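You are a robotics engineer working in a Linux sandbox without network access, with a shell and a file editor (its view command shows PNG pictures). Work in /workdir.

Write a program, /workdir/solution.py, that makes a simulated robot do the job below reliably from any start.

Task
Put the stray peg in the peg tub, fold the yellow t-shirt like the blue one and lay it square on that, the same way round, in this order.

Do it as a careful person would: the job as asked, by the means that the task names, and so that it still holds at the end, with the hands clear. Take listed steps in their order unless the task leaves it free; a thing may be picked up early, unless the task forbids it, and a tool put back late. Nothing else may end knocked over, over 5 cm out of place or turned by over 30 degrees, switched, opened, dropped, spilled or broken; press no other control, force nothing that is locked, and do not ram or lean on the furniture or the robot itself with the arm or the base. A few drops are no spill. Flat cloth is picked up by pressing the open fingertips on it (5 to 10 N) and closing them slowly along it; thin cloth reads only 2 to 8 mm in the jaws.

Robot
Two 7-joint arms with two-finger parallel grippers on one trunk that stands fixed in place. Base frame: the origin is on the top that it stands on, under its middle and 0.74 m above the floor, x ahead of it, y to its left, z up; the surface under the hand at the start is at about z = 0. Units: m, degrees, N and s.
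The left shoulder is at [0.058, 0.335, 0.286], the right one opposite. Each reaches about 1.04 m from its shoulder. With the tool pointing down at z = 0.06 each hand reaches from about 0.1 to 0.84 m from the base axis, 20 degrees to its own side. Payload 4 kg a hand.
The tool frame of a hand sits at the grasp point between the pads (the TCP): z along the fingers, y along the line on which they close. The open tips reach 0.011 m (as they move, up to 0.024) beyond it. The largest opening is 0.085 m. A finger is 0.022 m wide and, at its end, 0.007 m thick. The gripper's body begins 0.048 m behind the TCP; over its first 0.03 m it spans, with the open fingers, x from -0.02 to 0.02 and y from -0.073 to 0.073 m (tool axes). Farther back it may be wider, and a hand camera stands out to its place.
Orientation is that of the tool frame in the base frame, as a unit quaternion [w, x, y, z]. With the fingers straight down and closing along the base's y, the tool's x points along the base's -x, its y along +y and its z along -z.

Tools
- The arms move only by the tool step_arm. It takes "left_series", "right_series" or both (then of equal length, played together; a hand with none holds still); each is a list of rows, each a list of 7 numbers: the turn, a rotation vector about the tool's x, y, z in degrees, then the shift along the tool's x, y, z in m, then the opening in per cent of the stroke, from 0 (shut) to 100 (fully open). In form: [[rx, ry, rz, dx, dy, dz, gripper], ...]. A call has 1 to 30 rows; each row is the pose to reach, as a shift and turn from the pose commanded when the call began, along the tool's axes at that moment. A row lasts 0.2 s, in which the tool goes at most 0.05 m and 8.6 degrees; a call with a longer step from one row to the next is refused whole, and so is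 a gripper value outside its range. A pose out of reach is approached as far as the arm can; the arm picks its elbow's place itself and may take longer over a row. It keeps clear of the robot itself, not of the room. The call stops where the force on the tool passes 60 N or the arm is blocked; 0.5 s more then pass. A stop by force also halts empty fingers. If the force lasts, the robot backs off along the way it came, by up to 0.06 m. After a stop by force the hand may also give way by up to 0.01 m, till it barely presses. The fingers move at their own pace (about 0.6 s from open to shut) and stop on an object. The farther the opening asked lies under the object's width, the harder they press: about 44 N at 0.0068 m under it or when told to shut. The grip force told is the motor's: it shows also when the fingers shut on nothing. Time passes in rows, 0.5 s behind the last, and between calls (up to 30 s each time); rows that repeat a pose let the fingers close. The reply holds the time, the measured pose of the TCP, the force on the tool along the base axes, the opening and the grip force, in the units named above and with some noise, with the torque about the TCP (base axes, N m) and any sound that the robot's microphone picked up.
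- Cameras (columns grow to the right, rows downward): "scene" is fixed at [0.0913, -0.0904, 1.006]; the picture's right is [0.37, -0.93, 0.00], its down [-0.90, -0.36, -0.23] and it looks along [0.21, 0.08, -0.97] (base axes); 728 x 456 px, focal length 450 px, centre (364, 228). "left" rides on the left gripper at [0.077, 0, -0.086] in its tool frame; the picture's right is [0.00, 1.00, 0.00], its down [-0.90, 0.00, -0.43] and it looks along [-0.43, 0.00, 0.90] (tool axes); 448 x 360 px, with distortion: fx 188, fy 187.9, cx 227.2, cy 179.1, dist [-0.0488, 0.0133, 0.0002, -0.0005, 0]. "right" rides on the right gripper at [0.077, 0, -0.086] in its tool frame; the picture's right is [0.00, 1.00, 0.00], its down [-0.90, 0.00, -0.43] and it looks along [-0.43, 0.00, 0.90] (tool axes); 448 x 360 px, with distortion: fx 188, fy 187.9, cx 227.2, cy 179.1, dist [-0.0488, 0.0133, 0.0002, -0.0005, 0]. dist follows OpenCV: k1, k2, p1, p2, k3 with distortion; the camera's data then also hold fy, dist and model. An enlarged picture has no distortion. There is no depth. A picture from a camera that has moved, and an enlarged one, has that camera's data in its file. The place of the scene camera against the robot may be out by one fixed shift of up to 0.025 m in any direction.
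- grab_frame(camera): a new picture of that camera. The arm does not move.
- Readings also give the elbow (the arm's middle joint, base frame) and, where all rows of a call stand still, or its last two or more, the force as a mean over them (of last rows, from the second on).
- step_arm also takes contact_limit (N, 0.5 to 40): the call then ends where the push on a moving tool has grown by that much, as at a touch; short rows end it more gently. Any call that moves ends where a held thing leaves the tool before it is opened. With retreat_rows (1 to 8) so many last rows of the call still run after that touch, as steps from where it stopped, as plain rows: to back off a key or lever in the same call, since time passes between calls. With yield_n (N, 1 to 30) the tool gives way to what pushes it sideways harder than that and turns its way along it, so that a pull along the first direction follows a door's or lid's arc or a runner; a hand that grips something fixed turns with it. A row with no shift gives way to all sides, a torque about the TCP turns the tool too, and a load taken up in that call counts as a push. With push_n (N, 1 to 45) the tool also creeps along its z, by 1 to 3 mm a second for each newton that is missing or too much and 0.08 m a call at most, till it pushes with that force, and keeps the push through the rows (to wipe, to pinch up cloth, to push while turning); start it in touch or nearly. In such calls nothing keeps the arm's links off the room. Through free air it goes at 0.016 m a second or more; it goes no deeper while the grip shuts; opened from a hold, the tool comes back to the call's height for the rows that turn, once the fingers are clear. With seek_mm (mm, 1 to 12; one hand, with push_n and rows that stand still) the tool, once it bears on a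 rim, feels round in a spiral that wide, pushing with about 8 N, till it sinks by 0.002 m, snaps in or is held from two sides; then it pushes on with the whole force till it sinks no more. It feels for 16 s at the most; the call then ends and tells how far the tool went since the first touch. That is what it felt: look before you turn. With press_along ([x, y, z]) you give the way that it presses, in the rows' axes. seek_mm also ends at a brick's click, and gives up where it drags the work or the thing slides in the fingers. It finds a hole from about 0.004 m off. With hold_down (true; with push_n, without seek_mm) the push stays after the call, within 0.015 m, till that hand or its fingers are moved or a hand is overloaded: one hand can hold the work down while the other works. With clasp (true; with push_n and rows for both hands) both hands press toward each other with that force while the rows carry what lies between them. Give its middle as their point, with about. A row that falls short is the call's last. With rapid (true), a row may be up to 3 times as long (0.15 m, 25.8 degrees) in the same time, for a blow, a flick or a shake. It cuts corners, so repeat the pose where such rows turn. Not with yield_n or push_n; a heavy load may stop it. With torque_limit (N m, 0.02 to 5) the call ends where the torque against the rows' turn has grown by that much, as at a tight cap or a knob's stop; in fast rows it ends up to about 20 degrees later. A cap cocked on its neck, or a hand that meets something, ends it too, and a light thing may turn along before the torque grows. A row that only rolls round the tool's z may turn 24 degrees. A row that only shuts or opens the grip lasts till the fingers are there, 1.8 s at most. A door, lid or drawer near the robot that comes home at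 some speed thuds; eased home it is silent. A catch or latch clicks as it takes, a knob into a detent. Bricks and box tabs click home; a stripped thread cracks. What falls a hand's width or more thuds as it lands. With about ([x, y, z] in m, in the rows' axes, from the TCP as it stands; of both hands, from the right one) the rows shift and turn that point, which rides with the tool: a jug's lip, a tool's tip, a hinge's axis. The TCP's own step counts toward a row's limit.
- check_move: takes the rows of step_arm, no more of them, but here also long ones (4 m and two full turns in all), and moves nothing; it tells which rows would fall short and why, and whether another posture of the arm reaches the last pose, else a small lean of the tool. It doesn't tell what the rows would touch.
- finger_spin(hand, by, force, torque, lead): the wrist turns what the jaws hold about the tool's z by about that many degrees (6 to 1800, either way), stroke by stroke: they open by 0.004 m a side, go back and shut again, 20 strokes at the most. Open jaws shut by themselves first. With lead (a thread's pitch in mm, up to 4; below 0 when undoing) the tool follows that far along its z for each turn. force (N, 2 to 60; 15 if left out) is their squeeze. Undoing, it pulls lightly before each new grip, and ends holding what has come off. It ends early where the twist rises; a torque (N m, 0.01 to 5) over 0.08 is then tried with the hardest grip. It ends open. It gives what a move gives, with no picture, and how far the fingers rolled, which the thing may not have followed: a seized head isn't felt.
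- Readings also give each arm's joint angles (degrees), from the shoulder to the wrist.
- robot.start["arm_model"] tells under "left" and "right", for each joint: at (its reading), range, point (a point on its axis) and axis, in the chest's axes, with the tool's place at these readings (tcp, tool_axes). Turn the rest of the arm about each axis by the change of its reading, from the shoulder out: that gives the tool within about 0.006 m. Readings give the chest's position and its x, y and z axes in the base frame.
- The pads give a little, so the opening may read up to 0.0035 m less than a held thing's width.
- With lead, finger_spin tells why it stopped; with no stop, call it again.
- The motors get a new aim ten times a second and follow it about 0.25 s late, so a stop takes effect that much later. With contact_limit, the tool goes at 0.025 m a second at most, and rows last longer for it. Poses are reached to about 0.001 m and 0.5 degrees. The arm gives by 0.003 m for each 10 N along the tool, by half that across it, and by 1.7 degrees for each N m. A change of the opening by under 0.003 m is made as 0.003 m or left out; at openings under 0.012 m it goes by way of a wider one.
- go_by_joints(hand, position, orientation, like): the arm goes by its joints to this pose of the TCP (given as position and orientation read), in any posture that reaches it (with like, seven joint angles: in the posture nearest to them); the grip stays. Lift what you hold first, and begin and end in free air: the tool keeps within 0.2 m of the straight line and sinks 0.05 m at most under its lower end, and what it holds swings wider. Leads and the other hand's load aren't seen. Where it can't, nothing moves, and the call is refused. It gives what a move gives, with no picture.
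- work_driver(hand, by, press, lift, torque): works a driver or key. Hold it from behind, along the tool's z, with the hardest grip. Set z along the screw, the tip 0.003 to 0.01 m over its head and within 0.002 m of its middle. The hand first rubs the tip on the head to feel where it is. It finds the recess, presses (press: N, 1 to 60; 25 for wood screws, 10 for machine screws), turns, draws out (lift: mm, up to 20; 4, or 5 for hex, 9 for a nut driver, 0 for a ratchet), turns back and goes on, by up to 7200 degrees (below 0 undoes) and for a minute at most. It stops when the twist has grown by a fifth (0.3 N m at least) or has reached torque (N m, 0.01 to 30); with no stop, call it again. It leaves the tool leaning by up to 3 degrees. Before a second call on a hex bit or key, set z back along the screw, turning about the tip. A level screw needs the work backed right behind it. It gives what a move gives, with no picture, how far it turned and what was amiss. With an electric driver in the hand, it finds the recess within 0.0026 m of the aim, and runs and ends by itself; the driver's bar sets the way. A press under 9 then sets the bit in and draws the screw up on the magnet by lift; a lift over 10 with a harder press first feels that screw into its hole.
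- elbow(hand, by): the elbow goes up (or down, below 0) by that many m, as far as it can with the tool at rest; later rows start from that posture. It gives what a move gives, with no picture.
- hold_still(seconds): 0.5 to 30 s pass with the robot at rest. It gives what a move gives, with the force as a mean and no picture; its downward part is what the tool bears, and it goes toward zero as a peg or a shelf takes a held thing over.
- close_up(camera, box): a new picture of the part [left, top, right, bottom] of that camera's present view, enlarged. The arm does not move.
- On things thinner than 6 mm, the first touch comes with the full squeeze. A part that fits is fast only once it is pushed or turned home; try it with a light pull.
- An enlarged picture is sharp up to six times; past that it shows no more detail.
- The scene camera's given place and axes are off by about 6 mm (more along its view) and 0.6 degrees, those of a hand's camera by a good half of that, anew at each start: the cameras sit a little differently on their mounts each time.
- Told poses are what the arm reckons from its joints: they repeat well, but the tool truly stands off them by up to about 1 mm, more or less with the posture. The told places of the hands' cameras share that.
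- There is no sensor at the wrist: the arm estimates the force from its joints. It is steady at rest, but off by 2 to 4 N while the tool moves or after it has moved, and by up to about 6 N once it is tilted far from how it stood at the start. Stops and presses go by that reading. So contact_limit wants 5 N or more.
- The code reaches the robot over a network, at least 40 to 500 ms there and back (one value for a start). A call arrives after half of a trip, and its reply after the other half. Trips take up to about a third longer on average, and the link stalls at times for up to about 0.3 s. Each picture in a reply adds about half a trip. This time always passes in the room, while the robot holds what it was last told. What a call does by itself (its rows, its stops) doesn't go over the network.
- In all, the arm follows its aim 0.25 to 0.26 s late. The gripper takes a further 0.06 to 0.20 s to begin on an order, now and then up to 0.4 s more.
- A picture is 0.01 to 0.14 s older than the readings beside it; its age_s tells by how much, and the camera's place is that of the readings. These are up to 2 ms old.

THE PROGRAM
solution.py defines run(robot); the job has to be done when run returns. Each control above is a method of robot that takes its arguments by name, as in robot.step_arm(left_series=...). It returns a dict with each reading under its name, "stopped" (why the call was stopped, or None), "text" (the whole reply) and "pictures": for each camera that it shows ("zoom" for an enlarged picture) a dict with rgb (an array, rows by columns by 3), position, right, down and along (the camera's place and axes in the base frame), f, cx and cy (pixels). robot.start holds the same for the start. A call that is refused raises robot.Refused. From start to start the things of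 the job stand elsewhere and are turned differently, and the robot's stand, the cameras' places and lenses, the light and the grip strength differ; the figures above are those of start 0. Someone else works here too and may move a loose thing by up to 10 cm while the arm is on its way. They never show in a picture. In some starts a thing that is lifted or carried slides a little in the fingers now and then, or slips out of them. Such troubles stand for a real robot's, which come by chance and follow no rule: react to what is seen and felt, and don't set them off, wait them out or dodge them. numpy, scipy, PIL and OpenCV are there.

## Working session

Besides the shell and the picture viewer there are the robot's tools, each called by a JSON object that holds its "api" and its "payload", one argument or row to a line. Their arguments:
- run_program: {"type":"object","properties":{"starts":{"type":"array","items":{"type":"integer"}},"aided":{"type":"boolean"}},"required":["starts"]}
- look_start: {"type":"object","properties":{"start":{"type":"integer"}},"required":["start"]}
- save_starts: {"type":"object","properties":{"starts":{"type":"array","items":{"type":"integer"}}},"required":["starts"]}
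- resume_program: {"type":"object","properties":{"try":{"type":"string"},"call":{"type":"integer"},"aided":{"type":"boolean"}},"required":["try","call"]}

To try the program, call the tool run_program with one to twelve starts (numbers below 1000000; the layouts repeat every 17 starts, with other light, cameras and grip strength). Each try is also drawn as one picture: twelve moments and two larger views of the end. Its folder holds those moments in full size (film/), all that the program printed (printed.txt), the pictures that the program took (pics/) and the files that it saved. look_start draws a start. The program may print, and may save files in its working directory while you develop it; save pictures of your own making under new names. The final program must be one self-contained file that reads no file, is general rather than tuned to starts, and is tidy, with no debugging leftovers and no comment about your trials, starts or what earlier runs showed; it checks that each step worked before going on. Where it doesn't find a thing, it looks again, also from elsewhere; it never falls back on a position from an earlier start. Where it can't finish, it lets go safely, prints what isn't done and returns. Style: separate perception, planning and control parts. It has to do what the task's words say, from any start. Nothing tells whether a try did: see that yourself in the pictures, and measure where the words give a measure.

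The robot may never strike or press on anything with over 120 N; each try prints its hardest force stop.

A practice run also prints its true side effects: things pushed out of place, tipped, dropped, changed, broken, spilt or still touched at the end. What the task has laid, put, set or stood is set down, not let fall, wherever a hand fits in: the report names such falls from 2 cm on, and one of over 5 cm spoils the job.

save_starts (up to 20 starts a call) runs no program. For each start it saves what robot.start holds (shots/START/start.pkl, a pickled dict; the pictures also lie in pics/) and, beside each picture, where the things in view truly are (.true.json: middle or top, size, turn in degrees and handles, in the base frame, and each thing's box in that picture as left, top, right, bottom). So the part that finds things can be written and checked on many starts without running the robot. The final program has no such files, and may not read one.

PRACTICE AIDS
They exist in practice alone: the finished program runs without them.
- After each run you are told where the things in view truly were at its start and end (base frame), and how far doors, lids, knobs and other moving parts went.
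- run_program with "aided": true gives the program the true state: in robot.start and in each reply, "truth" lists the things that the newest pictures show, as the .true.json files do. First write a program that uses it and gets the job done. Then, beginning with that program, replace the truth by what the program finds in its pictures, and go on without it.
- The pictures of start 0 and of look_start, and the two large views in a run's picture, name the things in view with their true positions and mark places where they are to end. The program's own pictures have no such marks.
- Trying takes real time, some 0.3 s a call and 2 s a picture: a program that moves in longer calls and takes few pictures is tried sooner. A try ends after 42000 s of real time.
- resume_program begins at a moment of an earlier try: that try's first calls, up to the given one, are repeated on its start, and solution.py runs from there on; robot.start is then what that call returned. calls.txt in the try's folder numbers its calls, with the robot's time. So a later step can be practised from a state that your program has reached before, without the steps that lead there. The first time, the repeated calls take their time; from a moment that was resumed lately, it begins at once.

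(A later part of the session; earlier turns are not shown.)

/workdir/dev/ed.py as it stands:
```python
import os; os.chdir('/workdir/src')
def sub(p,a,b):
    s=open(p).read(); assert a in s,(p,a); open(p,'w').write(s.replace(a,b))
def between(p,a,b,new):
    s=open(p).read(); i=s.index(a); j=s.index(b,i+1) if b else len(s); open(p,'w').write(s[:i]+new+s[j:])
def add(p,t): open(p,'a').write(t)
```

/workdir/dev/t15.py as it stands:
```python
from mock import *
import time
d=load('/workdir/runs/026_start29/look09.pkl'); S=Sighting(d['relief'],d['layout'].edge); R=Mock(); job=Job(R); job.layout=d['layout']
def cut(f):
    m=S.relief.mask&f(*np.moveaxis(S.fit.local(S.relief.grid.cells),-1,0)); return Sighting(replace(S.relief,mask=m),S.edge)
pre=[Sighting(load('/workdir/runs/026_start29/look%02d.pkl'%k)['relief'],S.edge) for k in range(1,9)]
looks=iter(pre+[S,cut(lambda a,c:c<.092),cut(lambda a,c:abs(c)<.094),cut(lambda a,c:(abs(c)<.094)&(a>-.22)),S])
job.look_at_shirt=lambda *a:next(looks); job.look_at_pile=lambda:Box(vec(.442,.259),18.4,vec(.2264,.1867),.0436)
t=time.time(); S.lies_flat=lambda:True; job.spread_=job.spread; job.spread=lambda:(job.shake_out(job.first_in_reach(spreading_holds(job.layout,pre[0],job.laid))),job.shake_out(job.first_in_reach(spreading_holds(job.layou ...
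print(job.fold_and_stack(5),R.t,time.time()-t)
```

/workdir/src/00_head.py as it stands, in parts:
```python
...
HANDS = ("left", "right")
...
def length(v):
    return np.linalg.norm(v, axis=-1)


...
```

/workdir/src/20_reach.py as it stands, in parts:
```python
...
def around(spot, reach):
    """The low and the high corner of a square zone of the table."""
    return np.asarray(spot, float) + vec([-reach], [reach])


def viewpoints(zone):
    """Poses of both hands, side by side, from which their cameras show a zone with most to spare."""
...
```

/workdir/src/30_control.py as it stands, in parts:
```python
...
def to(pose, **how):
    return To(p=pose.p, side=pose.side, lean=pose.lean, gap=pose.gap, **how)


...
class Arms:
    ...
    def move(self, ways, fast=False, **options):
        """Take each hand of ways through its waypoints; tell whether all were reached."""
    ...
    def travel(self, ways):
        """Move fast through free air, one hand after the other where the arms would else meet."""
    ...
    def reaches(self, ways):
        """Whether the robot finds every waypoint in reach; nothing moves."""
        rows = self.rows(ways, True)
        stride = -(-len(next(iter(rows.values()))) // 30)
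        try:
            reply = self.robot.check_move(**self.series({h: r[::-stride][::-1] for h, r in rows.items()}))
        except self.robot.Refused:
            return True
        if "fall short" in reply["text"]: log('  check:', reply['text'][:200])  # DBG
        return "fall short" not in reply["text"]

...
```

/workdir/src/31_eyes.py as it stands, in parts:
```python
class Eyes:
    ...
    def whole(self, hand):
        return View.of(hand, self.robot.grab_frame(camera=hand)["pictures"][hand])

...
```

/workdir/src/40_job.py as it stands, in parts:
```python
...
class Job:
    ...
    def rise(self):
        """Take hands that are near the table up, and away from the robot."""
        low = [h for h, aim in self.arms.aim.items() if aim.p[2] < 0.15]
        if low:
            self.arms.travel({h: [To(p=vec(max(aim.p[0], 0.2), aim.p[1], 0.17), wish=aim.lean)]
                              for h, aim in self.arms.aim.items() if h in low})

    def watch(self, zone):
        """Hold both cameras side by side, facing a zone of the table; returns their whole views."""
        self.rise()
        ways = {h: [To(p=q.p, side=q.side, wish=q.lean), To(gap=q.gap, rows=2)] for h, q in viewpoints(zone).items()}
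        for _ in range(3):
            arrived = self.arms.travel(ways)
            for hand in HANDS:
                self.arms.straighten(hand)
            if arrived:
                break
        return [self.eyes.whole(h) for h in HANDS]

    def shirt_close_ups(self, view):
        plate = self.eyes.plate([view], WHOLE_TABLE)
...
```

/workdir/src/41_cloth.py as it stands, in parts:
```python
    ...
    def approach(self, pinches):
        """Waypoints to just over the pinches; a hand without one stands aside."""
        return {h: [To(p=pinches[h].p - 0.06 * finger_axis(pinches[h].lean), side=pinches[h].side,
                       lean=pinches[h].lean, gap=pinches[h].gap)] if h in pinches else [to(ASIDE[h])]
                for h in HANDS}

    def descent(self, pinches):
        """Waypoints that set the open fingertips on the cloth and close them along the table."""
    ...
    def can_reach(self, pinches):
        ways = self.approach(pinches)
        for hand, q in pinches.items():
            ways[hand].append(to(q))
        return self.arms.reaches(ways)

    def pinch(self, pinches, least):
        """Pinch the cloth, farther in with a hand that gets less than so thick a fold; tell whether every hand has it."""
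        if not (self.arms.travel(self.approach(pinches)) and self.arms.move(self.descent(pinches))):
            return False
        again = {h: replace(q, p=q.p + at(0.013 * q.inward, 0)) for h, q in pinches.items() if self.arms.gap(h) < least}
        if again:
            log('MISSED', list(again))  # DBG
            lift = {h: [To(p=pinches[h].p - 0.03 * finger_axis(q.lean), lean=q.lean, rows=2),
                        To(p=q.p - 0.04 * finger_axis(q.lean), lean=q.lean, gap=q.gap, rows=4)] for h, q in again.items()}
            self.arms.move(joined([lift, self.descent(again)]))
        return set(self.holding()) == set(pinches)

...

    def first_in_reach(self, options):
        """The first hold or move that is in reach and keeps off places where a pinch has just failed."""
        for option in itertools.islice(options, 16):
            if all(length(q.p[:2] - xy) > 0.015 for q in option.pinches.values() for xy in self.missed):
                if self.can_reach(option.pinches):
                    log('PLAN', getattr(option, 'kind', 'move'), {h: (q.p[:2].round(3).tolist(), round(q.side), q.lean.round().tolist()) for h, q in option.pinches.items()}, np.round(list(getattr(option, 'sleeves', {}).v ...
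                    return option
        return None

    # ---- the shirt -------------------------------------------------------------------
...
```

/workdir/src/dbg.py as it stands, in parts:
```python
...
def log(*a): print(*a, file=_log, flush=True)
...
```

```bash
cd /workdir/dev; cat > /tmp/p.py <<'E'
from ed import *
sub('30_control.py','''        """Whether the robot finds every waypoint in reach; nothing moves."""''','''        """Whether the robot finds every waypoint in reach of each arm by itself; nothing moves."""''')
sub('30_control.py','''        return "fall short" not in reply["text"]''','''        return all("other arm" in line for line in reply["text"].splitlines() if "fall short" in line)''')
sub('40_job.py','''    def watch(self, zone):
        """Hold both cameras side by side, facing a zone of the table; returns their whole views."""
        self.rise()''','''    def stand_over(self, zone):
        """Hold both hands high up and side by side, their cameras facing a zone of the table."""
        self.rise()''')
sub('40_job.py','''                break
        return [self.eyes.whole(h) for h in HANDS]
''','''                break

    def watch(self, zone):
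        """Both cameras' whole views of a zone."""
        self.stand_over(zone)
        return [self.eyes.whole(h) for h in HANDS]
''')
sub('41_cloth.py','''        self.rise()
        self.arms.travel({h: [to(q)] for h, q in viewpoints(around((0.4, 0.1), 0.22)).items()})
''','''        self.stand_over(around((0.4, 0.1), 0.22))
''')
sub('41_cloth.py','''        if not (self.arms.travel(self.approach(pinches)) and self.arms.move(self.descent(pinches))):''','''        if not self.arms.move(self.descent(pinches)):''')
sub('41_cloth.py','''        """The first hold or move that is in reach and keeps off places where a pinch has just failed."""
        for option in itertools.islice(options, 16):
            if all(length(q.p[:2] - xy) > 0.015 for q in option.pinches.values() for xy in self.missed):
                if self.can_reach(option.pinches):
                    log(''','''        """Take the hands over the pinches of the first hold or move that is in reach and keeps off
        places where a pinch has just failed; returns it, or None."""
        for option in itertools.islice(options, 16):
            fresh = all(length(q.p[:2] - xy) > 0.015 for q in option.pinches.values() for xy in self.missed)
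            if fresh and self.can_reach(option.pinches):
                log(''')
sub('41_cloth.py','''# DBG
                    return option
''','''# DBG
                if self.arms.travel(self.approach(option.pinches)):
                    return option
                self.stand_over(self.shirt_zone)
''')
sub('41_cloth.py','first_in_reach','go_to_first')
E
PYTHONPATH=.:$PYTHONPATH python3 /tmp/p.py; sed -i 's/first_in_reach/go_to_first/g' t15.py; cat t43.py; python3 t43.py; f() { cut -c1-330 | sed 's/hand out of reach, approached as far as the arm can//; s/ d\[[^]]*\]//g'; };  grep 'lay hem' ../runs/051_start228/log.txt;  sed -n '/LOOK 21 /,/LOOK 23 /p' ../runs/051_start228/log.txt | f | grep -v 'straighten'; grep -h -B1 '>>' ../runs/051_start{121,220}/log.txt | f
```

```text
"""hem lay in all 17 layouts"""
from env import *
VERB[0]=False
LAYS={}
for D in sorted(glob.glob('/workdir/runs/0[234]*_start*')):
    fs=sorted(glob.glob(D+'/look01.pkl'))
    if fs and D[-11:-8] in('026','027','028','029','043'):
        try: LAYS[int(D.split('start')[1])%17]=load(fs[0])['layout']
        except Exception as e: pass
for L in LAYS.values():
    L.pile.size=vec(.229,.189)
half=np.array([(-.41,0),(-.41,.1525),(-.185,.156),(-.172,.19),(-.1,.228),(-.04,.135),(0,.052),(-.008,0)]); OUT=np.vstack([half,half[::-1]*(1,-1)])
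def synth(F,edge,clip=(1,-1)):
    g=Grid.over(F.world(OUT).min(0)-.03,F.world(OUT).max(0)+.03,.00125); m=np.zeros(g.shape,'u1')
    o=OUT.copy(); o[:,1]=np.clip(o[:,1],clip[1],clip[0])
    cv2.fillPoly(m,[np.round(g.index(F.world(o))[:,::-1]).astype('i4')],1); m=(m>0)&(g.cells[...,0]<edge+.012)
    return Sighting(Relief(g,m,np.full(g.shape,.005,'f4'),np.zeros(g.shape+(3,))+(200,150,20)),edge)
def costs(L,F):
    a=side_folds(L,synth(F,L.edge),F,1,.094); b=side_folds(L,synth(F,L.edge,(.096,-1)),F,-1,.094)
    c=cross_folds(L,Strip.of(synth(F,L.edge,(.096,-.096)).relief,F),.22)
    return [round(m[0].cost,1) if m else None for m in (a,b,c)]
def pic(L,Fs):
    im=np.full((300,420,3),40,'u1'); px=lambda P:np.round(np.c_[(.65-np.atleast_2d(P)[:,1])*400,(.7-np.atleast_2d(P)[:,0])*400]).astype('i4')
    cv2.line(im,tuple(px((L.edge,1))[0]),tuple(px((L.edge,-1))[0]),(200,200,200),1)
    for B,c in((L.tub,(0,0,255)),(L.pile,(255,100,0))): cv2.fillPoly(im,[px(B.world(np.array([(1,1),(1,-1),(-1,-1),(-1,1)])*B.size/2))],c)
    for s in STANDS: cv2.circle(im,tuple(px(s[:2])[0]),int(s[2]*400),(180,180,180),-1)
    for F,c in zip(Fs,[(0,255,255),(0,255,0),(255,0,255)]): cv2.polylines(im,[px(F.world(OUT))],True,c,1)
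    return im
if __name__=='__main__':
    ims=[];labs=[]
    for k in sorted(LAYS):
        L=LAYS[k]; Fs=[]
        for w in WISHES:
            P=laying_place(L,HEM_WIDTH,HANDS,'hem',w); Fs.append(Frame(P.world((.40,0)),P.angle))
            top=Fs[-1].world([(-.02,.095),(-.02,-.095)])[:,0].max()-L.edge
            print(k,'edge %.2f'%L.edge,P.origin.round(2),round(P.angle),'over %.0f'%(top*1000),costs(L,Fs[-1]) if 'c' in sys.argv and w==WISHES[0] else '',end=' | ')
        print(); ims.append(pic(L,Fs)); labs.append(str(k))
    sheet(ims+[ims[0]*0]*3,4,'/workdir/pics/a.png',labels=labs+['']*3)
0 edge 0.58 [0.2  0.06] 20 over 12  | 0 edge 0.58 [0.2  0.06] 20 over 12  | 0 edge 0.58 [0.2  0.06] 20 over 12  | 
1 edge 0.58 [0.21 0.08] 15 over 24  | 1 edge 0.58 [0.21 0.08] 15 over 24  | 1 edge 0.58 [0.21 0.08] 15 over 24  | 
2 edge 0.58 [0.21 0.06] 10 over 20  | 2 edge 0.58 [0.21 0.06] 10 over 20  | 2 edge 0.58 [0.21 0.06] 10 over 20  | 
3 edge 0.53 [0.16 0.04] 20 over 20  | 3 edge 0.53 [0.16 0.04] 20 over 20  | 3 edge 0.53 [0.16 0.02] 25 over 15  | 
4 edge 0.58 [0.2  0.05] 25 over 4  | 4 edge 0.58 [0.2  0.05] 25 over 4  | 4 edge 0.58 [0.21 0.  ] 35 over -5  | 
5 edge 0.63 [0.21 0.05] 15 over -27  | 5 edge 0.63 [0.21 0.05] 15 over -27  | 5 edge 0.63 [0.21 0.02] 20 over -29  | 
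6 edge 0.63 [0.22 0.08] 15 over -17  | 6 edge 0.63 [0.23 0.14] 5 over -12  | 6 edge 0.63 [0.2  0.03] 25 over -44  | 
7 edge 0.48 [0.12 0.05] 25 over 23  | 7 edge 0.48 [0.12 0.05] 25 over 23  | 7 edge 0.48 [0.12 0.05] 25 over 23  | 
8 edge 0.63 [0.27 0.07] 0 over 18  | 8 edge 0.63 [0.27 0.07] 0 over 18  | 8 edge 0.63 [0.27 0.07] 0 over 18  | 
9 edge 0.58 [0.2  0.02] 35 over -15  | 9 edge 0.58 [0.2  0.02] 35 over -15  | 9 edge 0.58 [0.2  0.02] 35 over -15  | 
10 edge 0.63 [0.23 0.07] 5 over -9  | 10 edge 0.63 [0.22 0.11] 0 over -26  | 10 edge 0.63 [0.23 0.03] 10 over -5  | 
11 edge 0.53 [0.2  0.15] 0 over 47  | 11 edge 0.53 [0.2  0.15] 0 over 47  | 11 edge 0.53 [0.2  0.15] 0 over 47  | 
12 edge 0.63 [0.15 0.01] -15 over -87  | 12 edge 0.63 [0.15 0.01] -15 over -87  | 12 edge 0.63 [0.15 0.01] -15 over -87  | 
13 edge 0.63 [0.2  0.02] 0 over -49  | 13 edge 0.63 [0.21 0.09] -10 over -28  | 13 edge 0.63 [0.2 0. ] 5 over -42  | 
14 edge 0.58 [0.19 0.03] 30 over -11  | 14 edge 0.58 [0.21 0.21] 0 over 12  | 14 edge 0.58 [0.19 0.03] 30 over -11  | 
15 edge 0.63 [ 0.22 -0.09] 5 over -22  | 15 edge 0.63 [ 0.22 -0.09] 5 over -22  | 15 edge 0.63 [ 0.22 -0.09] 5 over -22  | 
16 edge 0.58 [0.17 0.04] 15 over -16  | 16 edge 0.58 [0.18 0.06] 10 over -7  | 16 edge 0.58 [0.17 0.03] 15 over -16  | 
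lay hem ['left', 'right'] 0.305 [0.11 0.05] 25 0.0
lay hem ['left', 'right'] 0.305 [0.11 0.06] 25 0.0
lay hem ['left', 'right'] 0.305 [0.11 0.06] 25 0.0
LOOK 21 area 0.092 open 0.64 floor [-0.0024  0.0092 -0.0028]
HALF wider -28 shift 5.0 -1.9 [ 0.061 -0.152]
PLAN move {'left': ([0.177, -0.068], 24, [1.0, 0.0]), 'right': ([0.463, -0.011], 24, [0.0, 0.0])} [] 0 0.07
  [763.2 4435s] | l [ 0.176 -0.067  0.083] s24 l[1. 0.] g45.3 F[0.0, -0.6, -1.1] e0.13 | r [ 0.463 -0.011  0.083] s24 l[0. 0.] g45.3 F[0.6, 0.1, -0.1] e-0.20
  [766.3 4463s] | l [ 0.168 -0.047  0.026] s24 l[1. 0.] g2.7 F[0.6, -1.2, 1.6] e0.10 | r [0.455 0.01  0.026] s24 l[0. 0.] g2.4 F[0.7, -1.1, 1.9] e-0.17
  [769.2 4505s] | l [0.131 0.036 0.037] s24 l[0. 6.] g2.7 F[0.2, -0.6, -1.9] e0.12 | r [0.372 0.197 0.044] s24 l[0. 0.] g2.4 F[0.3, 0.2, 0.3] e-0.05
  [772.4 4522s] | l [0.124 0.053 0.1  ] s24 l[0. 6.] g20.7 F[0.7, -1.6, -1.0] e0.19 | r [0.364 0.213 0.105] s24 l[0. 0.] g21.3 F[0.0, -0.8, -0.1] e-0.06
  [775.6 4524s] | l [0.2   0.053 0.17 ] s24 l[0. 6.] g20.7 F[0.5, 0.0, -1.1] e0.20 | r [0.364 0.214 0.17 ] s24 l[0. 0.] g21.3 F[0.2, -0.7, -0.4] e-0.07
  in turn [-0.031, -0.056, -0.014]
  [777.9 4526s] | r [0.309 0.053 0.371] s8 l[ 1. -0.] g21.3 F[0.0, -1.1, -0.2] e-0.23 
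    >> ['right : row 3 (row 3: the arm would meet the other arm; short by 0.041 m and 2.0 degrees)'] [[48.5, 20.0, -14.1, 70.8, 6.0, 89.0, -53.5]]
  [780.9 4527s] | l [0.201 0.052 0.17 ] s24 l[0. 6.] g20.7 F[1.7, -0.4, -2.3] e0.23
  [782.7 4528s] | r [0.31  0.054 0.371] s8 l[ 1. -0.] g21.3 F[0.3, -1.1, -1.0] e-0.21
  in turn [-0.005, -0.012, 0.008]
  [784.3 4529s] | r [0.31  0.054 0.371] s8 l[ 1. -0.] g85.2 F[0.2, -1.2, -1.2] e-0.21 
    >> ['right : row 1 (row 1: the arm would meet the other arm; short by 0.071 m and 4.0 degrees)'] [[57.6, 19.4, 0.1, 71.1, 1.1, 88.8, -49.3]]
  [786.1 4530s] | r [0.31  0.054 0.371] s8 l[ 1. -0.] g85.2 F[-0.2, -0.7, -1.2] e-0.21
  in turn [-0.005, -0.011, 0.008]
  [787.1 4531s] | r [0.309 0.053 0.372] s8 l[ 1. -0.] g85.2 F[-0.1, -0.5, -1.2] e-0.22 
    >> ['right : row 1 (row 1: the arm would meet the other arm; short by 0.07 m and 4.0 degrees)'] [[57.6, 19.2, 0.1, 71.2, 1.1, 88.9, -49.4]]
  [787.1 4531s] | r [0.309 0.053 0.372] s8 l[ 1. -0.] g85.2 F[-0.1, -0.5, -1.2] e-0.22 
    >> ['right : row 1 (row 1: the arm would meet the other arm; short by 0.07 m and 4.0 degrees)'] [[57.6, 19.2, 0.1, 71.2, 1.1, 88.9, -49.4]]
  cut [[0.04, -0.07], [0.5, 0.29]]
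  in turn [-0.013, -0.023, 0.018]
  [789.8 4533s] | r [0.309 0.052 0.373] s8 l[ 1. -0.] g85.2 F[0.4, -0.3, -1.3] e-0.22 
    >> ['right : row 1 (row 1: the arm would meet the other arm; short by 0.079 m and 5.0 degrees)'] [[57.6, 19.0, 0.0, 71.1, 1.1, 89.1, -49.3]]
  [789.8 4534s] | r [0.309 0.052 0.373] s8 l[ 1. -0.] g85.2 F[0.4, -0.3, -1.3] e-0.22 
    >> ['right : row 1 (row 1: the arm would meet the other arm; short by 0.079 m and 5.0 degrees)'] [[57.6, 19.0, 0.0, 71.1, 1.1, 89.1, -49.3]]
  in turn [-0.013, -0.023, 0.018]
  [791.1 4534s] | r [0.309 0.052 0.373] s8 l[ 1. -0.] g85.2 F[0.6, -0.1, -1.3] e-0.22 
    >> ['right : row 1 (row 1: the arm would meet the other arm; short by 0.08 m and 5.0 degrees)'] [[57.6, 19.1, 0.0, 71.1, 1.1, 89.1, -49.3]]
  [791.1 4535s] | r [0.309 0.052 0.373] s8 l[ 1. -0.] g85.2 F[0.6, -0.1, -1.3] e-0.22 
    >> ['right : row 1 (row 1: the arm would meet the other arm; short by 0.08 m and 5.0 degrees)'] [[57.6, 19.1, 0.0, 71.1, 1.1, 89.1, -49.3]]
  in turn [-0.013, -0.023, 0.018]
  [792.6 4535s] | r [0.309 0.052 0.373] s8 l[ 1. -0.] g85.2 F[0.4, -0.2, -1.3] e-0.22 
    >> ['right : row 1 (row 1: the arm would meet the other arm; short by 0.08 m and 5.0 degrees)'] [[57.6, 19.1, 0.0, 71.1, 1.1, 89.1, -49.3]]
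  [792.6 4536s] | r [0.309 0.052 0.373] s8 l[ 1. -0.] g85.2 F[0.4, -0.2, -1.3] e-0.22 
    >> ['right : row 1 (row 1: the arm would meet the other arm; short by 0.08 m and 5.0 degrees)'] [[57.6, 19.1, 0.0, 71.1, 1.1, 89.1, -49.3]]
  cut [[0.04, -0.07], [0.5, 0.29]]
  in turn [-0.013, -0.023, 0.018]
  [795.1 4538s] | r [0.309 0.052 0.373] s8 l[ 1. -0.] g85.2 F[0.4, -0.2, -1.1] e-0.22 
    >> ['right : row 1 (row 1: the arm would meet the other arm; short by 0.08 m and 5.0 degrees)'] [[57.6, 19.1, 0.0, 71.1, 1.1, 89.1, -49.3]]
  [795.1 4538s] | r [0.309 0.052 0.373] s8 l[ 1. -0.] g85.2 F[0.4, -0.2, -1.1] e-0.22 
    >> ['right : row 1 (row 1: the arm would meet the other arm; short by 0.08 m and 5.0 degrees)'] [[57.6, 19.1, 0.0, 71.1, 1.1, 89.1, -49.3]]
  in turn [-0.013, -0.023, 0.018]
  [796.5 4539s] | r [0.309 0.052 0.373] s8 l[ 1. -0.] g85.2 F[0.3, -0.1, -1.2] e-0.22 
    >> ['right : row 1 (row 1: the arm would meet the other arm; short by 0.08 m and 5.0 degrees)'] [[57.6, 19.1, 0.0, 71.1, 1.1, 89.1, -49.3]]
  [796.5 4539s] | r [0.309 0.052 0.373] s8 l[ 1. -0.] g85.2 F[0.3, -0.1, -1.2] e-0.22 
    >> ['right : row 1 (row 1: the arm would meet the other arm; short by 0.08 m and 5.0 degrees)'] [[57.6, 19.1, 0.0, 71.1, 1.1, 89.1, -49.3]]
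  in turn [-0.013, -0.023, 0.018]
  [798.1 4540s] | r [0.309 0.052 0.373] s8 l[ 1. -0.] g85.2 F[0.5, -0.1, -1.3] e-0.22 
    >> ['right : row 1 (row 1: the arm would meet the other arm; short by 0.08 m and 5.0 degrees)'] [[57.6, 19.1, 0.0, 71.1, 1.1, 89.1, -49.3]]
  [798.1 4540s] | r [0.309 0.052 0.373] s8 l[ 1. -0.] g85.2 F[0.5, -0.1, -1.3] e-0.22 
    >> ['right : row 1 (row 1: the arm would meet the other arm; short by 0.08 m and 5.0 degrees)'] [[57.6, 19.1, 0.0, 71.1, 1.1, 89.1, -49.3]]
  cut [[0.04, -0.07], [0.5, 0.29]]
LOOK 22 area 0.038 open 0.47 floor [-0.0024  0.0092 -0.0028]
STRIP [-0.417 -0.15 ] 0/0 0/0 0/0 69/-89 73/-87 83/-82 95/-78 97/-116 wid=5.5 sid=7.8 hem=-1.4
  in turn [-0.013, -0.023, 0.018]
  [802.7 4545s] | r [0.309 0.052 0.373] s8 l[ 1. -0.] g85.2 F[0.4, -0.3, -1.3] e-0.22 
    >> ['right : row 1 (row 1: the arm would meet the other arm; short by 0.08 m and 5.0 degrees)'] [[57.6, 19.1, 0.0, 71.1, 1.1, 89.1, -49.3]]
  [802.7 4545s] | r [0.309 0.052 0.373] s8 l[ 1. -0.] g85.2 F[0.4, -0.3, -1.3] e-0.22 
    >> ['right : row 1 (row 1: the arm would meet the other arm; short by 0.08 m and 5.0 degrees)'] [[57.6, 19.1, 0.0, 71.1, 1.1, 89.1, -49.3]]
  in turn [-0.013, -0.023, 0.018]
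  [804.1 4546s] | r [0.309 0.052 0.373] s8 l[ 1. -0.] g85.2 F[0.4, -0.3, -1.3] e-0.22 
    >> ['right : row 1 (row 1: the arm would meet the other arm; short by 0.08 m and 5.0 degrees)'] [[57.6, 19.1, 0.0, 71.1, 1.1, 89.1, -49.3]]
  [804.1 4546s] | r [0.309 0.052 0.373] s8 l[ 1. -0.] g85.2 F[0.4, -0.3, -1.3] e-0.22 
    >> ['right : row 1 (row 1: the arm would meet the other arm; short by 0.08 m and 5.0 degrees)'] [[57.6, 19.1, 0.0, 71.1, 1.1, 89.1, -49.3]]
  in turn [-0.013, -0.023, 0.018]
  [805.5 4546s] | r [0.309 0.052 0.373] s8 l[ 1. -0.] g85.2 F[0.4, -0.3, -1.4] e-0.22 
    >> ['right : row 1 (row 1: the arm would meet the other arm; short by 0.08 m and 5.0 degrees)'] [[57.6, 19.1, 0.0, 71.1, 1.1, 89.1, -49.3]]
  [805.5 4547s] | r [0.309 0.052 0.373] s8 l[ 1. -0.] g85.2 F[0.4, -0.3, -1.4] e-0.22 
    >> ['right : row 1 (row 1: the arm would meet the other arm; short by 0.08 m and 5.0 degrees)'] [[57.6, 19.1, 0.0, 71.1, 1.1, 89.1, -49.3]]
  cut [[0.04, -0.07], [0.5, 0.29]]
  in turn [-0.013, -0.023, 0.018]
  [808.1 4549s] | r [0.309 0.052 0.373] s8 l[ 1. -0.] g85.2 F[0.3, -0.2, -1.4] e-0.22 
    >> ['right : row 1 (row 1: the arm would meet the other arm; short by 0.08 m and 5.0 degrees)'] [[57.6, 19.1, 0.0, 71.1, 1.1, 89.1, -49.3]]
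  [808.1 4549s] | r [0.309 0.052 0.373] s8 l[ 1. -0.] g85.2 F[0.3, -0.2, -1.4] e-0.22 
    >> ['right : row 1 (row 1: the arm would meet the other arm; short by 0.08 m and 5.0 degrees)'] [[57.6, 19.1, 0.0, 71.1, 1.1, 89.1, -49.3]]
  in turn [-0.013, -0.023, 0.018]
  [809.5 4550s] | r [0.309 0.052 0.373] s8 l[ 1. -0.] g85.2 F[0.3, -0.1, -1.3] e-0.22 
    >> ['right : row 1 (row 1: the arm would meet the other arm; short by 0.08 m and 5.0 degrees)'] [[57.6, 19.1, 0.0, 71.1, 1.1, 89.1, -49.3]]
  [809.5 4550s] | r [0.309 0.052 0.373] s8 l[ 1. -0.] g85.2 F[0.3, -0.1, -1.3] e-0.22 
    >> ['right : row 1 (row 1: the arm would meet the other arm; short by 0.08 m and 5.0 degrees)'] [[57.6, 19.1, 0.0, 71.1, 1.1, 89.1, -49.3]]
  in turn [-0.013, -0.023, 0.018]
  [810.9 4551s] | r [0.309 0.052 0.373] s8 l[ 1. -0.] g85.2 F[0.2, -0.3, -1.3] e-0.22 
    >> ['right : row 1 (row 1: the arm would meet the other arm; short by 0.08 m and 5.0 degrees)'] [[57.6, 19.1, 0.0, 71.1, 1.1, 89.1, -49.3]]
  [810.9 4551s] | r [0.309 0.052 0.373] s8 l[ 1. -0.] g85.2 F[0.2, -0.3, -1.3] e-0.22 
    >> ['right : row 1 (row 1: the arm would meet the other arm; short by 0.08 m and 5.0 degrees)'] [[57.6, 19.1, 0.0, 71.1, 1.1, 89.1, -49.3]]
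  cut [[0.04, -0.07], [0.5, 0.29]]
  in turn [-0.013, -0.023, 0.018]
  [813.6 4553s] | r [0.309 0.052 0.373] s8 l[ 1. -0.] g85.2 F[0.2, -0.2, -1.3] e-0.22 
    >> ['right : row 1 (row 1: the arm would meet the other arm; short by 0.08 m and 5.0 degrees)'] [[57.6, 19.1, 0.0, 71.1, 1.1, 89.1, -49.3]]
  [813.6 4553s] | r [0.309 0.052 0.373] s8 l[ 1. -0.] g85.2 F[0.2, -0.2, -1.3] e-0.22 
    >> ['right : row 1 (row 1: the arm would meet the other arm; short by 0.08 m and 5.0 degrees)'] [[57.6, 19.1, 0.0, 71.1, 1.1, 89.1, -49.3]]
  in turn [-0.013, -0.023, 0.018]
  [814.9 4554s] | r [0.309 0.052 0.373] s8 l[ 1. -0.] g85.2 F[0.3, -0.3, -1.4] e-0.22 
    >> ['right : row 1 (row 1: the arm would meet the other arm; short by 0.08 m and 5.0 degrees)'] [[57.6, 19.1, 0.0, 71.1, 1.1, 89.1, -49.3]]
  [814.9 4554s] | r [0.309 0.052 0.373] s8 l[ 1. -0.] g85.2 F[0.3, -0.3, -1.4] e-0.22 
    >> ['right : row 1 (row 1: the arm would meet the other arm; short by 0.08 m and 5.0 degrees)'] [[57.6, 19.1, 0.0, 71.1, 1.1, 89.1, -49.3]]
  in turn [-0.013, -0.023, 0.018]
  [816.3 4555s] | r [0.309 0.052 0.373] s8 l[ 1. -0.] g85.2 F[0.3, -0.2, -1.3] e-0.22 
    >> ['right : row 1 (row 1: the arm would meet the other arm; short by 0.08 m and 5.0 degrees)'] [[57.6, 19.1, 0.0, 71.1, 1.1, 89.1, -49.3]]
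  [816.3 4555s] | r [0.309 0.052 0.373] s8 l[ 1. -0.] g85.2 F[0.3, -0.2, -1.3] e-0.22 
    >> ['right : row 1 (row 1: the arm would meet the other arm; short by 0.08 m and 5.0 degrees)'] [[57.6, 19.1, 0.0, 71.1, 1.1, 89.1, -49.3]]
  cut [[0.04, -0.07], [0.5, 0.29]]
LOOK 23 area 0.040 open 0.47 floor [-0.0024  0.0092 -0.0028]
  [510.1 3197s] | l [0.386 0.5   0.143] s105 l[-21.  -6.] g33.6 F[0.1, -0.6, -0.5] e0.33 | r [0.423 0.358 0.114] s-75 l[-12.  18.] g20.9 F[-0.5, 0.5, -1.0] e0.00 
    >> ['right : row 6 (row 6: joint 4 at its end (1 is at the shoulder); short by 0.024 m and 0.0 degrees)'] [[0.6, 40.2, 40.9, 94.5, -17.5, 75.5, -59.9], [54.2, 79.9, 27.9, 1.6, -48.0, 90.8, -130.0]]
--
  [525.4 3174s] | l [0.482 0.604 0.078] s111 l[-20.  -8.] g20.9 F[-1.0, 1.5, -0.9] e0.43 | r [0.52  0.464 0.081] s-69 l[ 0. 42.] g29.9 F[0.2, 0.0, -0.7] e-0.00 
    >> ['right : row 5 (row 5: joint 4 at its end (1 is at the shoulder); short by 0.004 m and 0.0 degrees)'] [[-14.9, 59.7, 36.6, 64.0, -23.6, 85.7, -63.1], [51.5, 86.8, 18.1, 2.4, -47.4, 59.4, -111.8]]
```

View /workdir/pics/a.png

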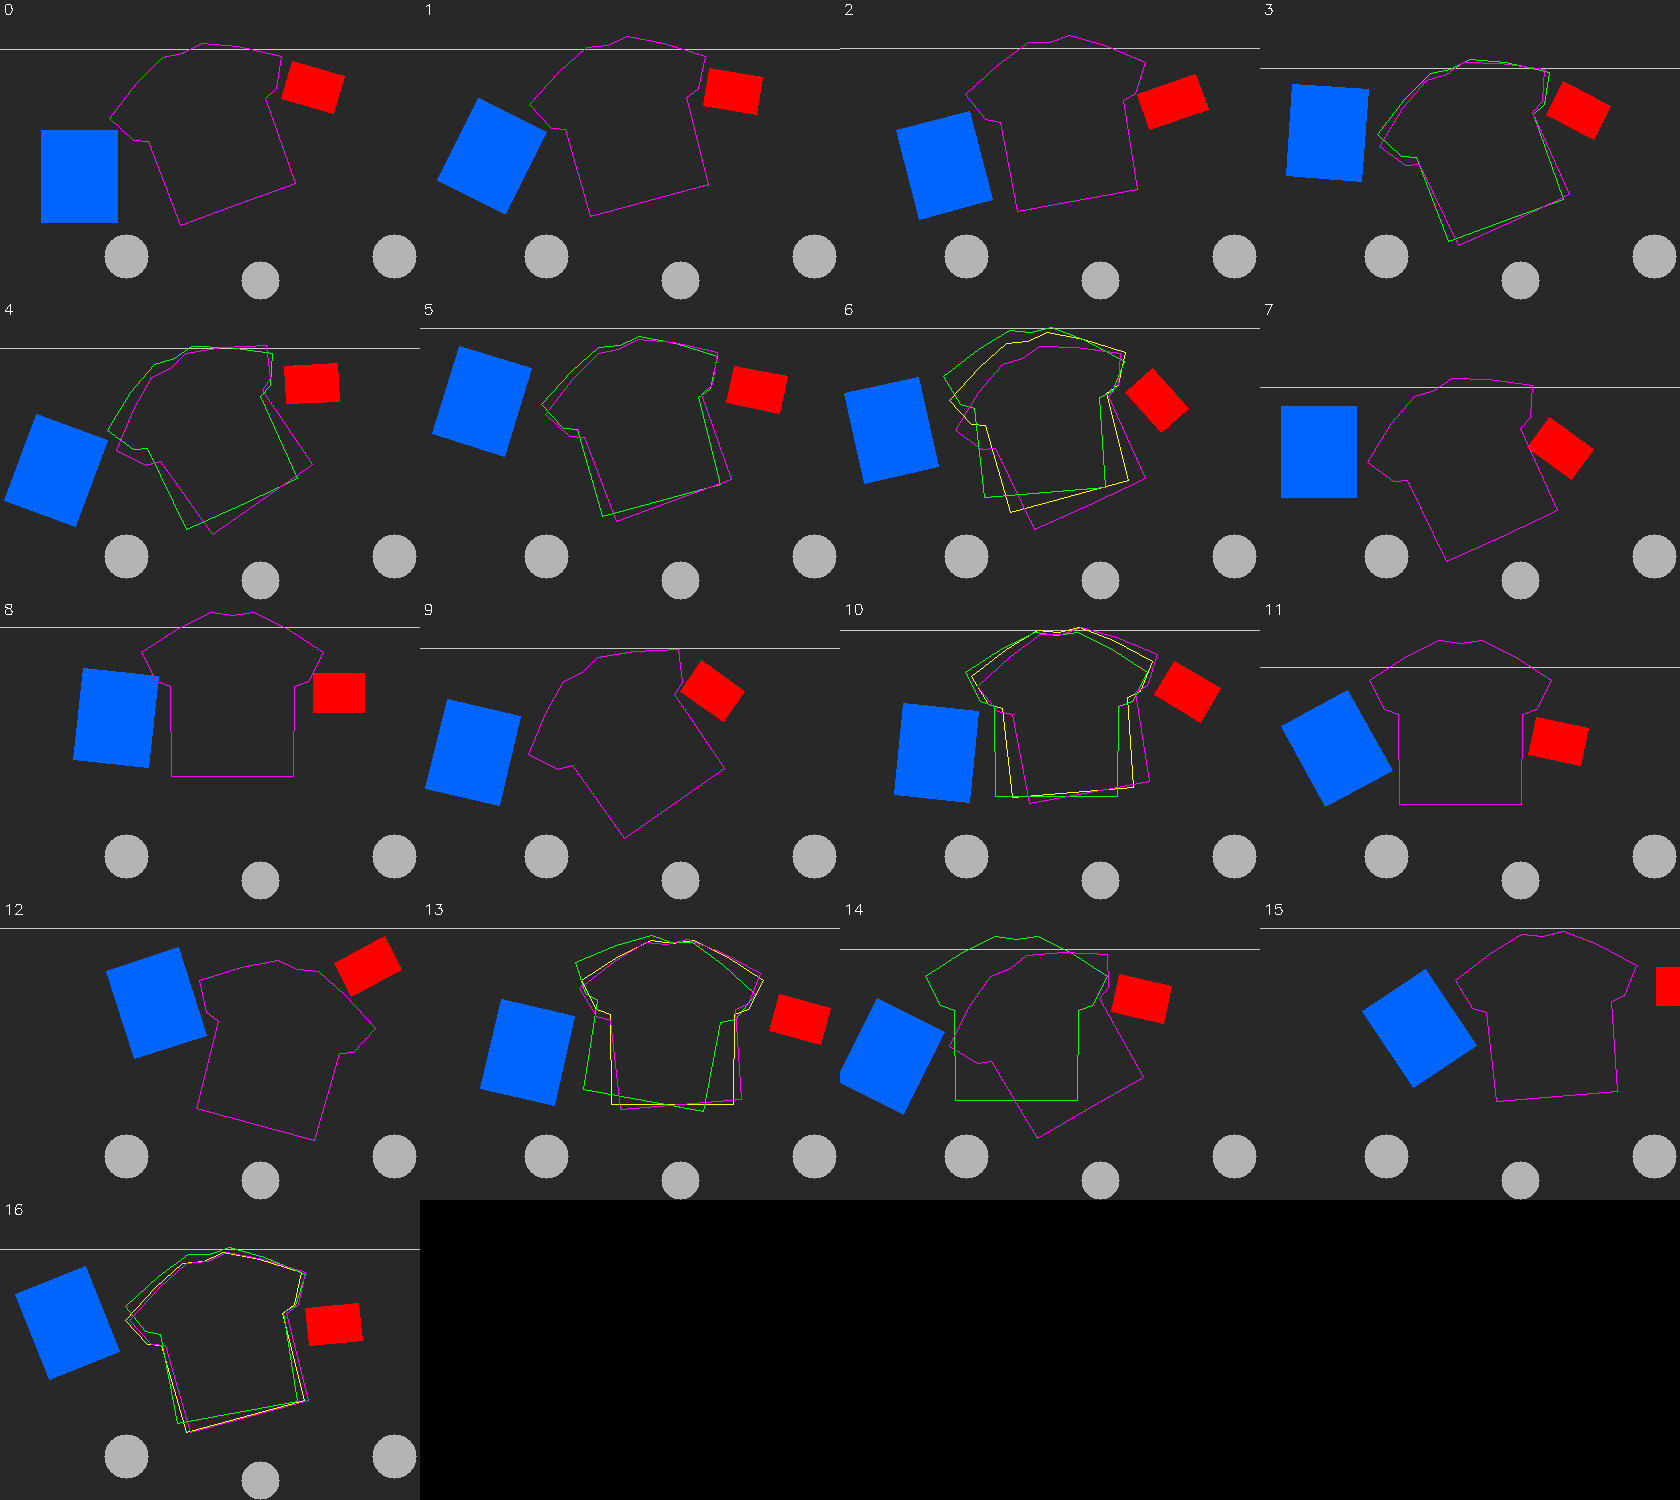

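```bash
cd /workdir; ls; wc -l src/*; cat build.py; cat dev/s6.py
```

```text
build.py
dev
pics
runs
shots
solution.py
src
start0
   183 src/00_head.py
   138 src/10_camera.py
   209 src/11_relief.py
   140 src/12_things.py
   315 src/13_shirt.py
   123 src/20_reach.py
   278 src/21_spread.py
   145 src/22_fold.py
   158 src/30_control.py
    32 src/31_eyes.py
   203 src/40_job.py
   319 src/41_cloth.py
    52 src/dbg.py
  2295 total
"""build.py [final] [extra.py]: join src/NN_*.py into solution.py"""
import sys,glob,re
final='final' in sys.argv
parts=[open(f).read() for f in sorted(glob.glob('/workdir/src/[0-9]*.py'))]
if final:
    s=''.join(parts); s=''.join(l for l in s.splitlines(True) if '# DBG' not in l)
else:
    s=''.join(parts)+'\n\n'+open('/workdir/src/dbg.py').read()+''.join(open(f).read() for f in sys.argv[1:] if f.endswith('.py'))
compile(s,'solution.py','exec'); open('/workdir/solution.py','w').write(s); print(len(s.splitlines()),'lines')
MOST_HOLDS=22; STRICTNESS=STRICTNESS[:3]
_run=run
def run(robot):
    try: _run(Spy(robot))
    except Exception:
        import traceback; log(traceback.format_exc())
    log('TRUTH',_TRUTH.get('yellow t-shirt'),_TRUTH.get('folded blue t-shirt'))
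    log('done')
def print(*a,**k):
    import builtins
    builtins.print(*a,**k) if k else log('RESULT',*a)
```

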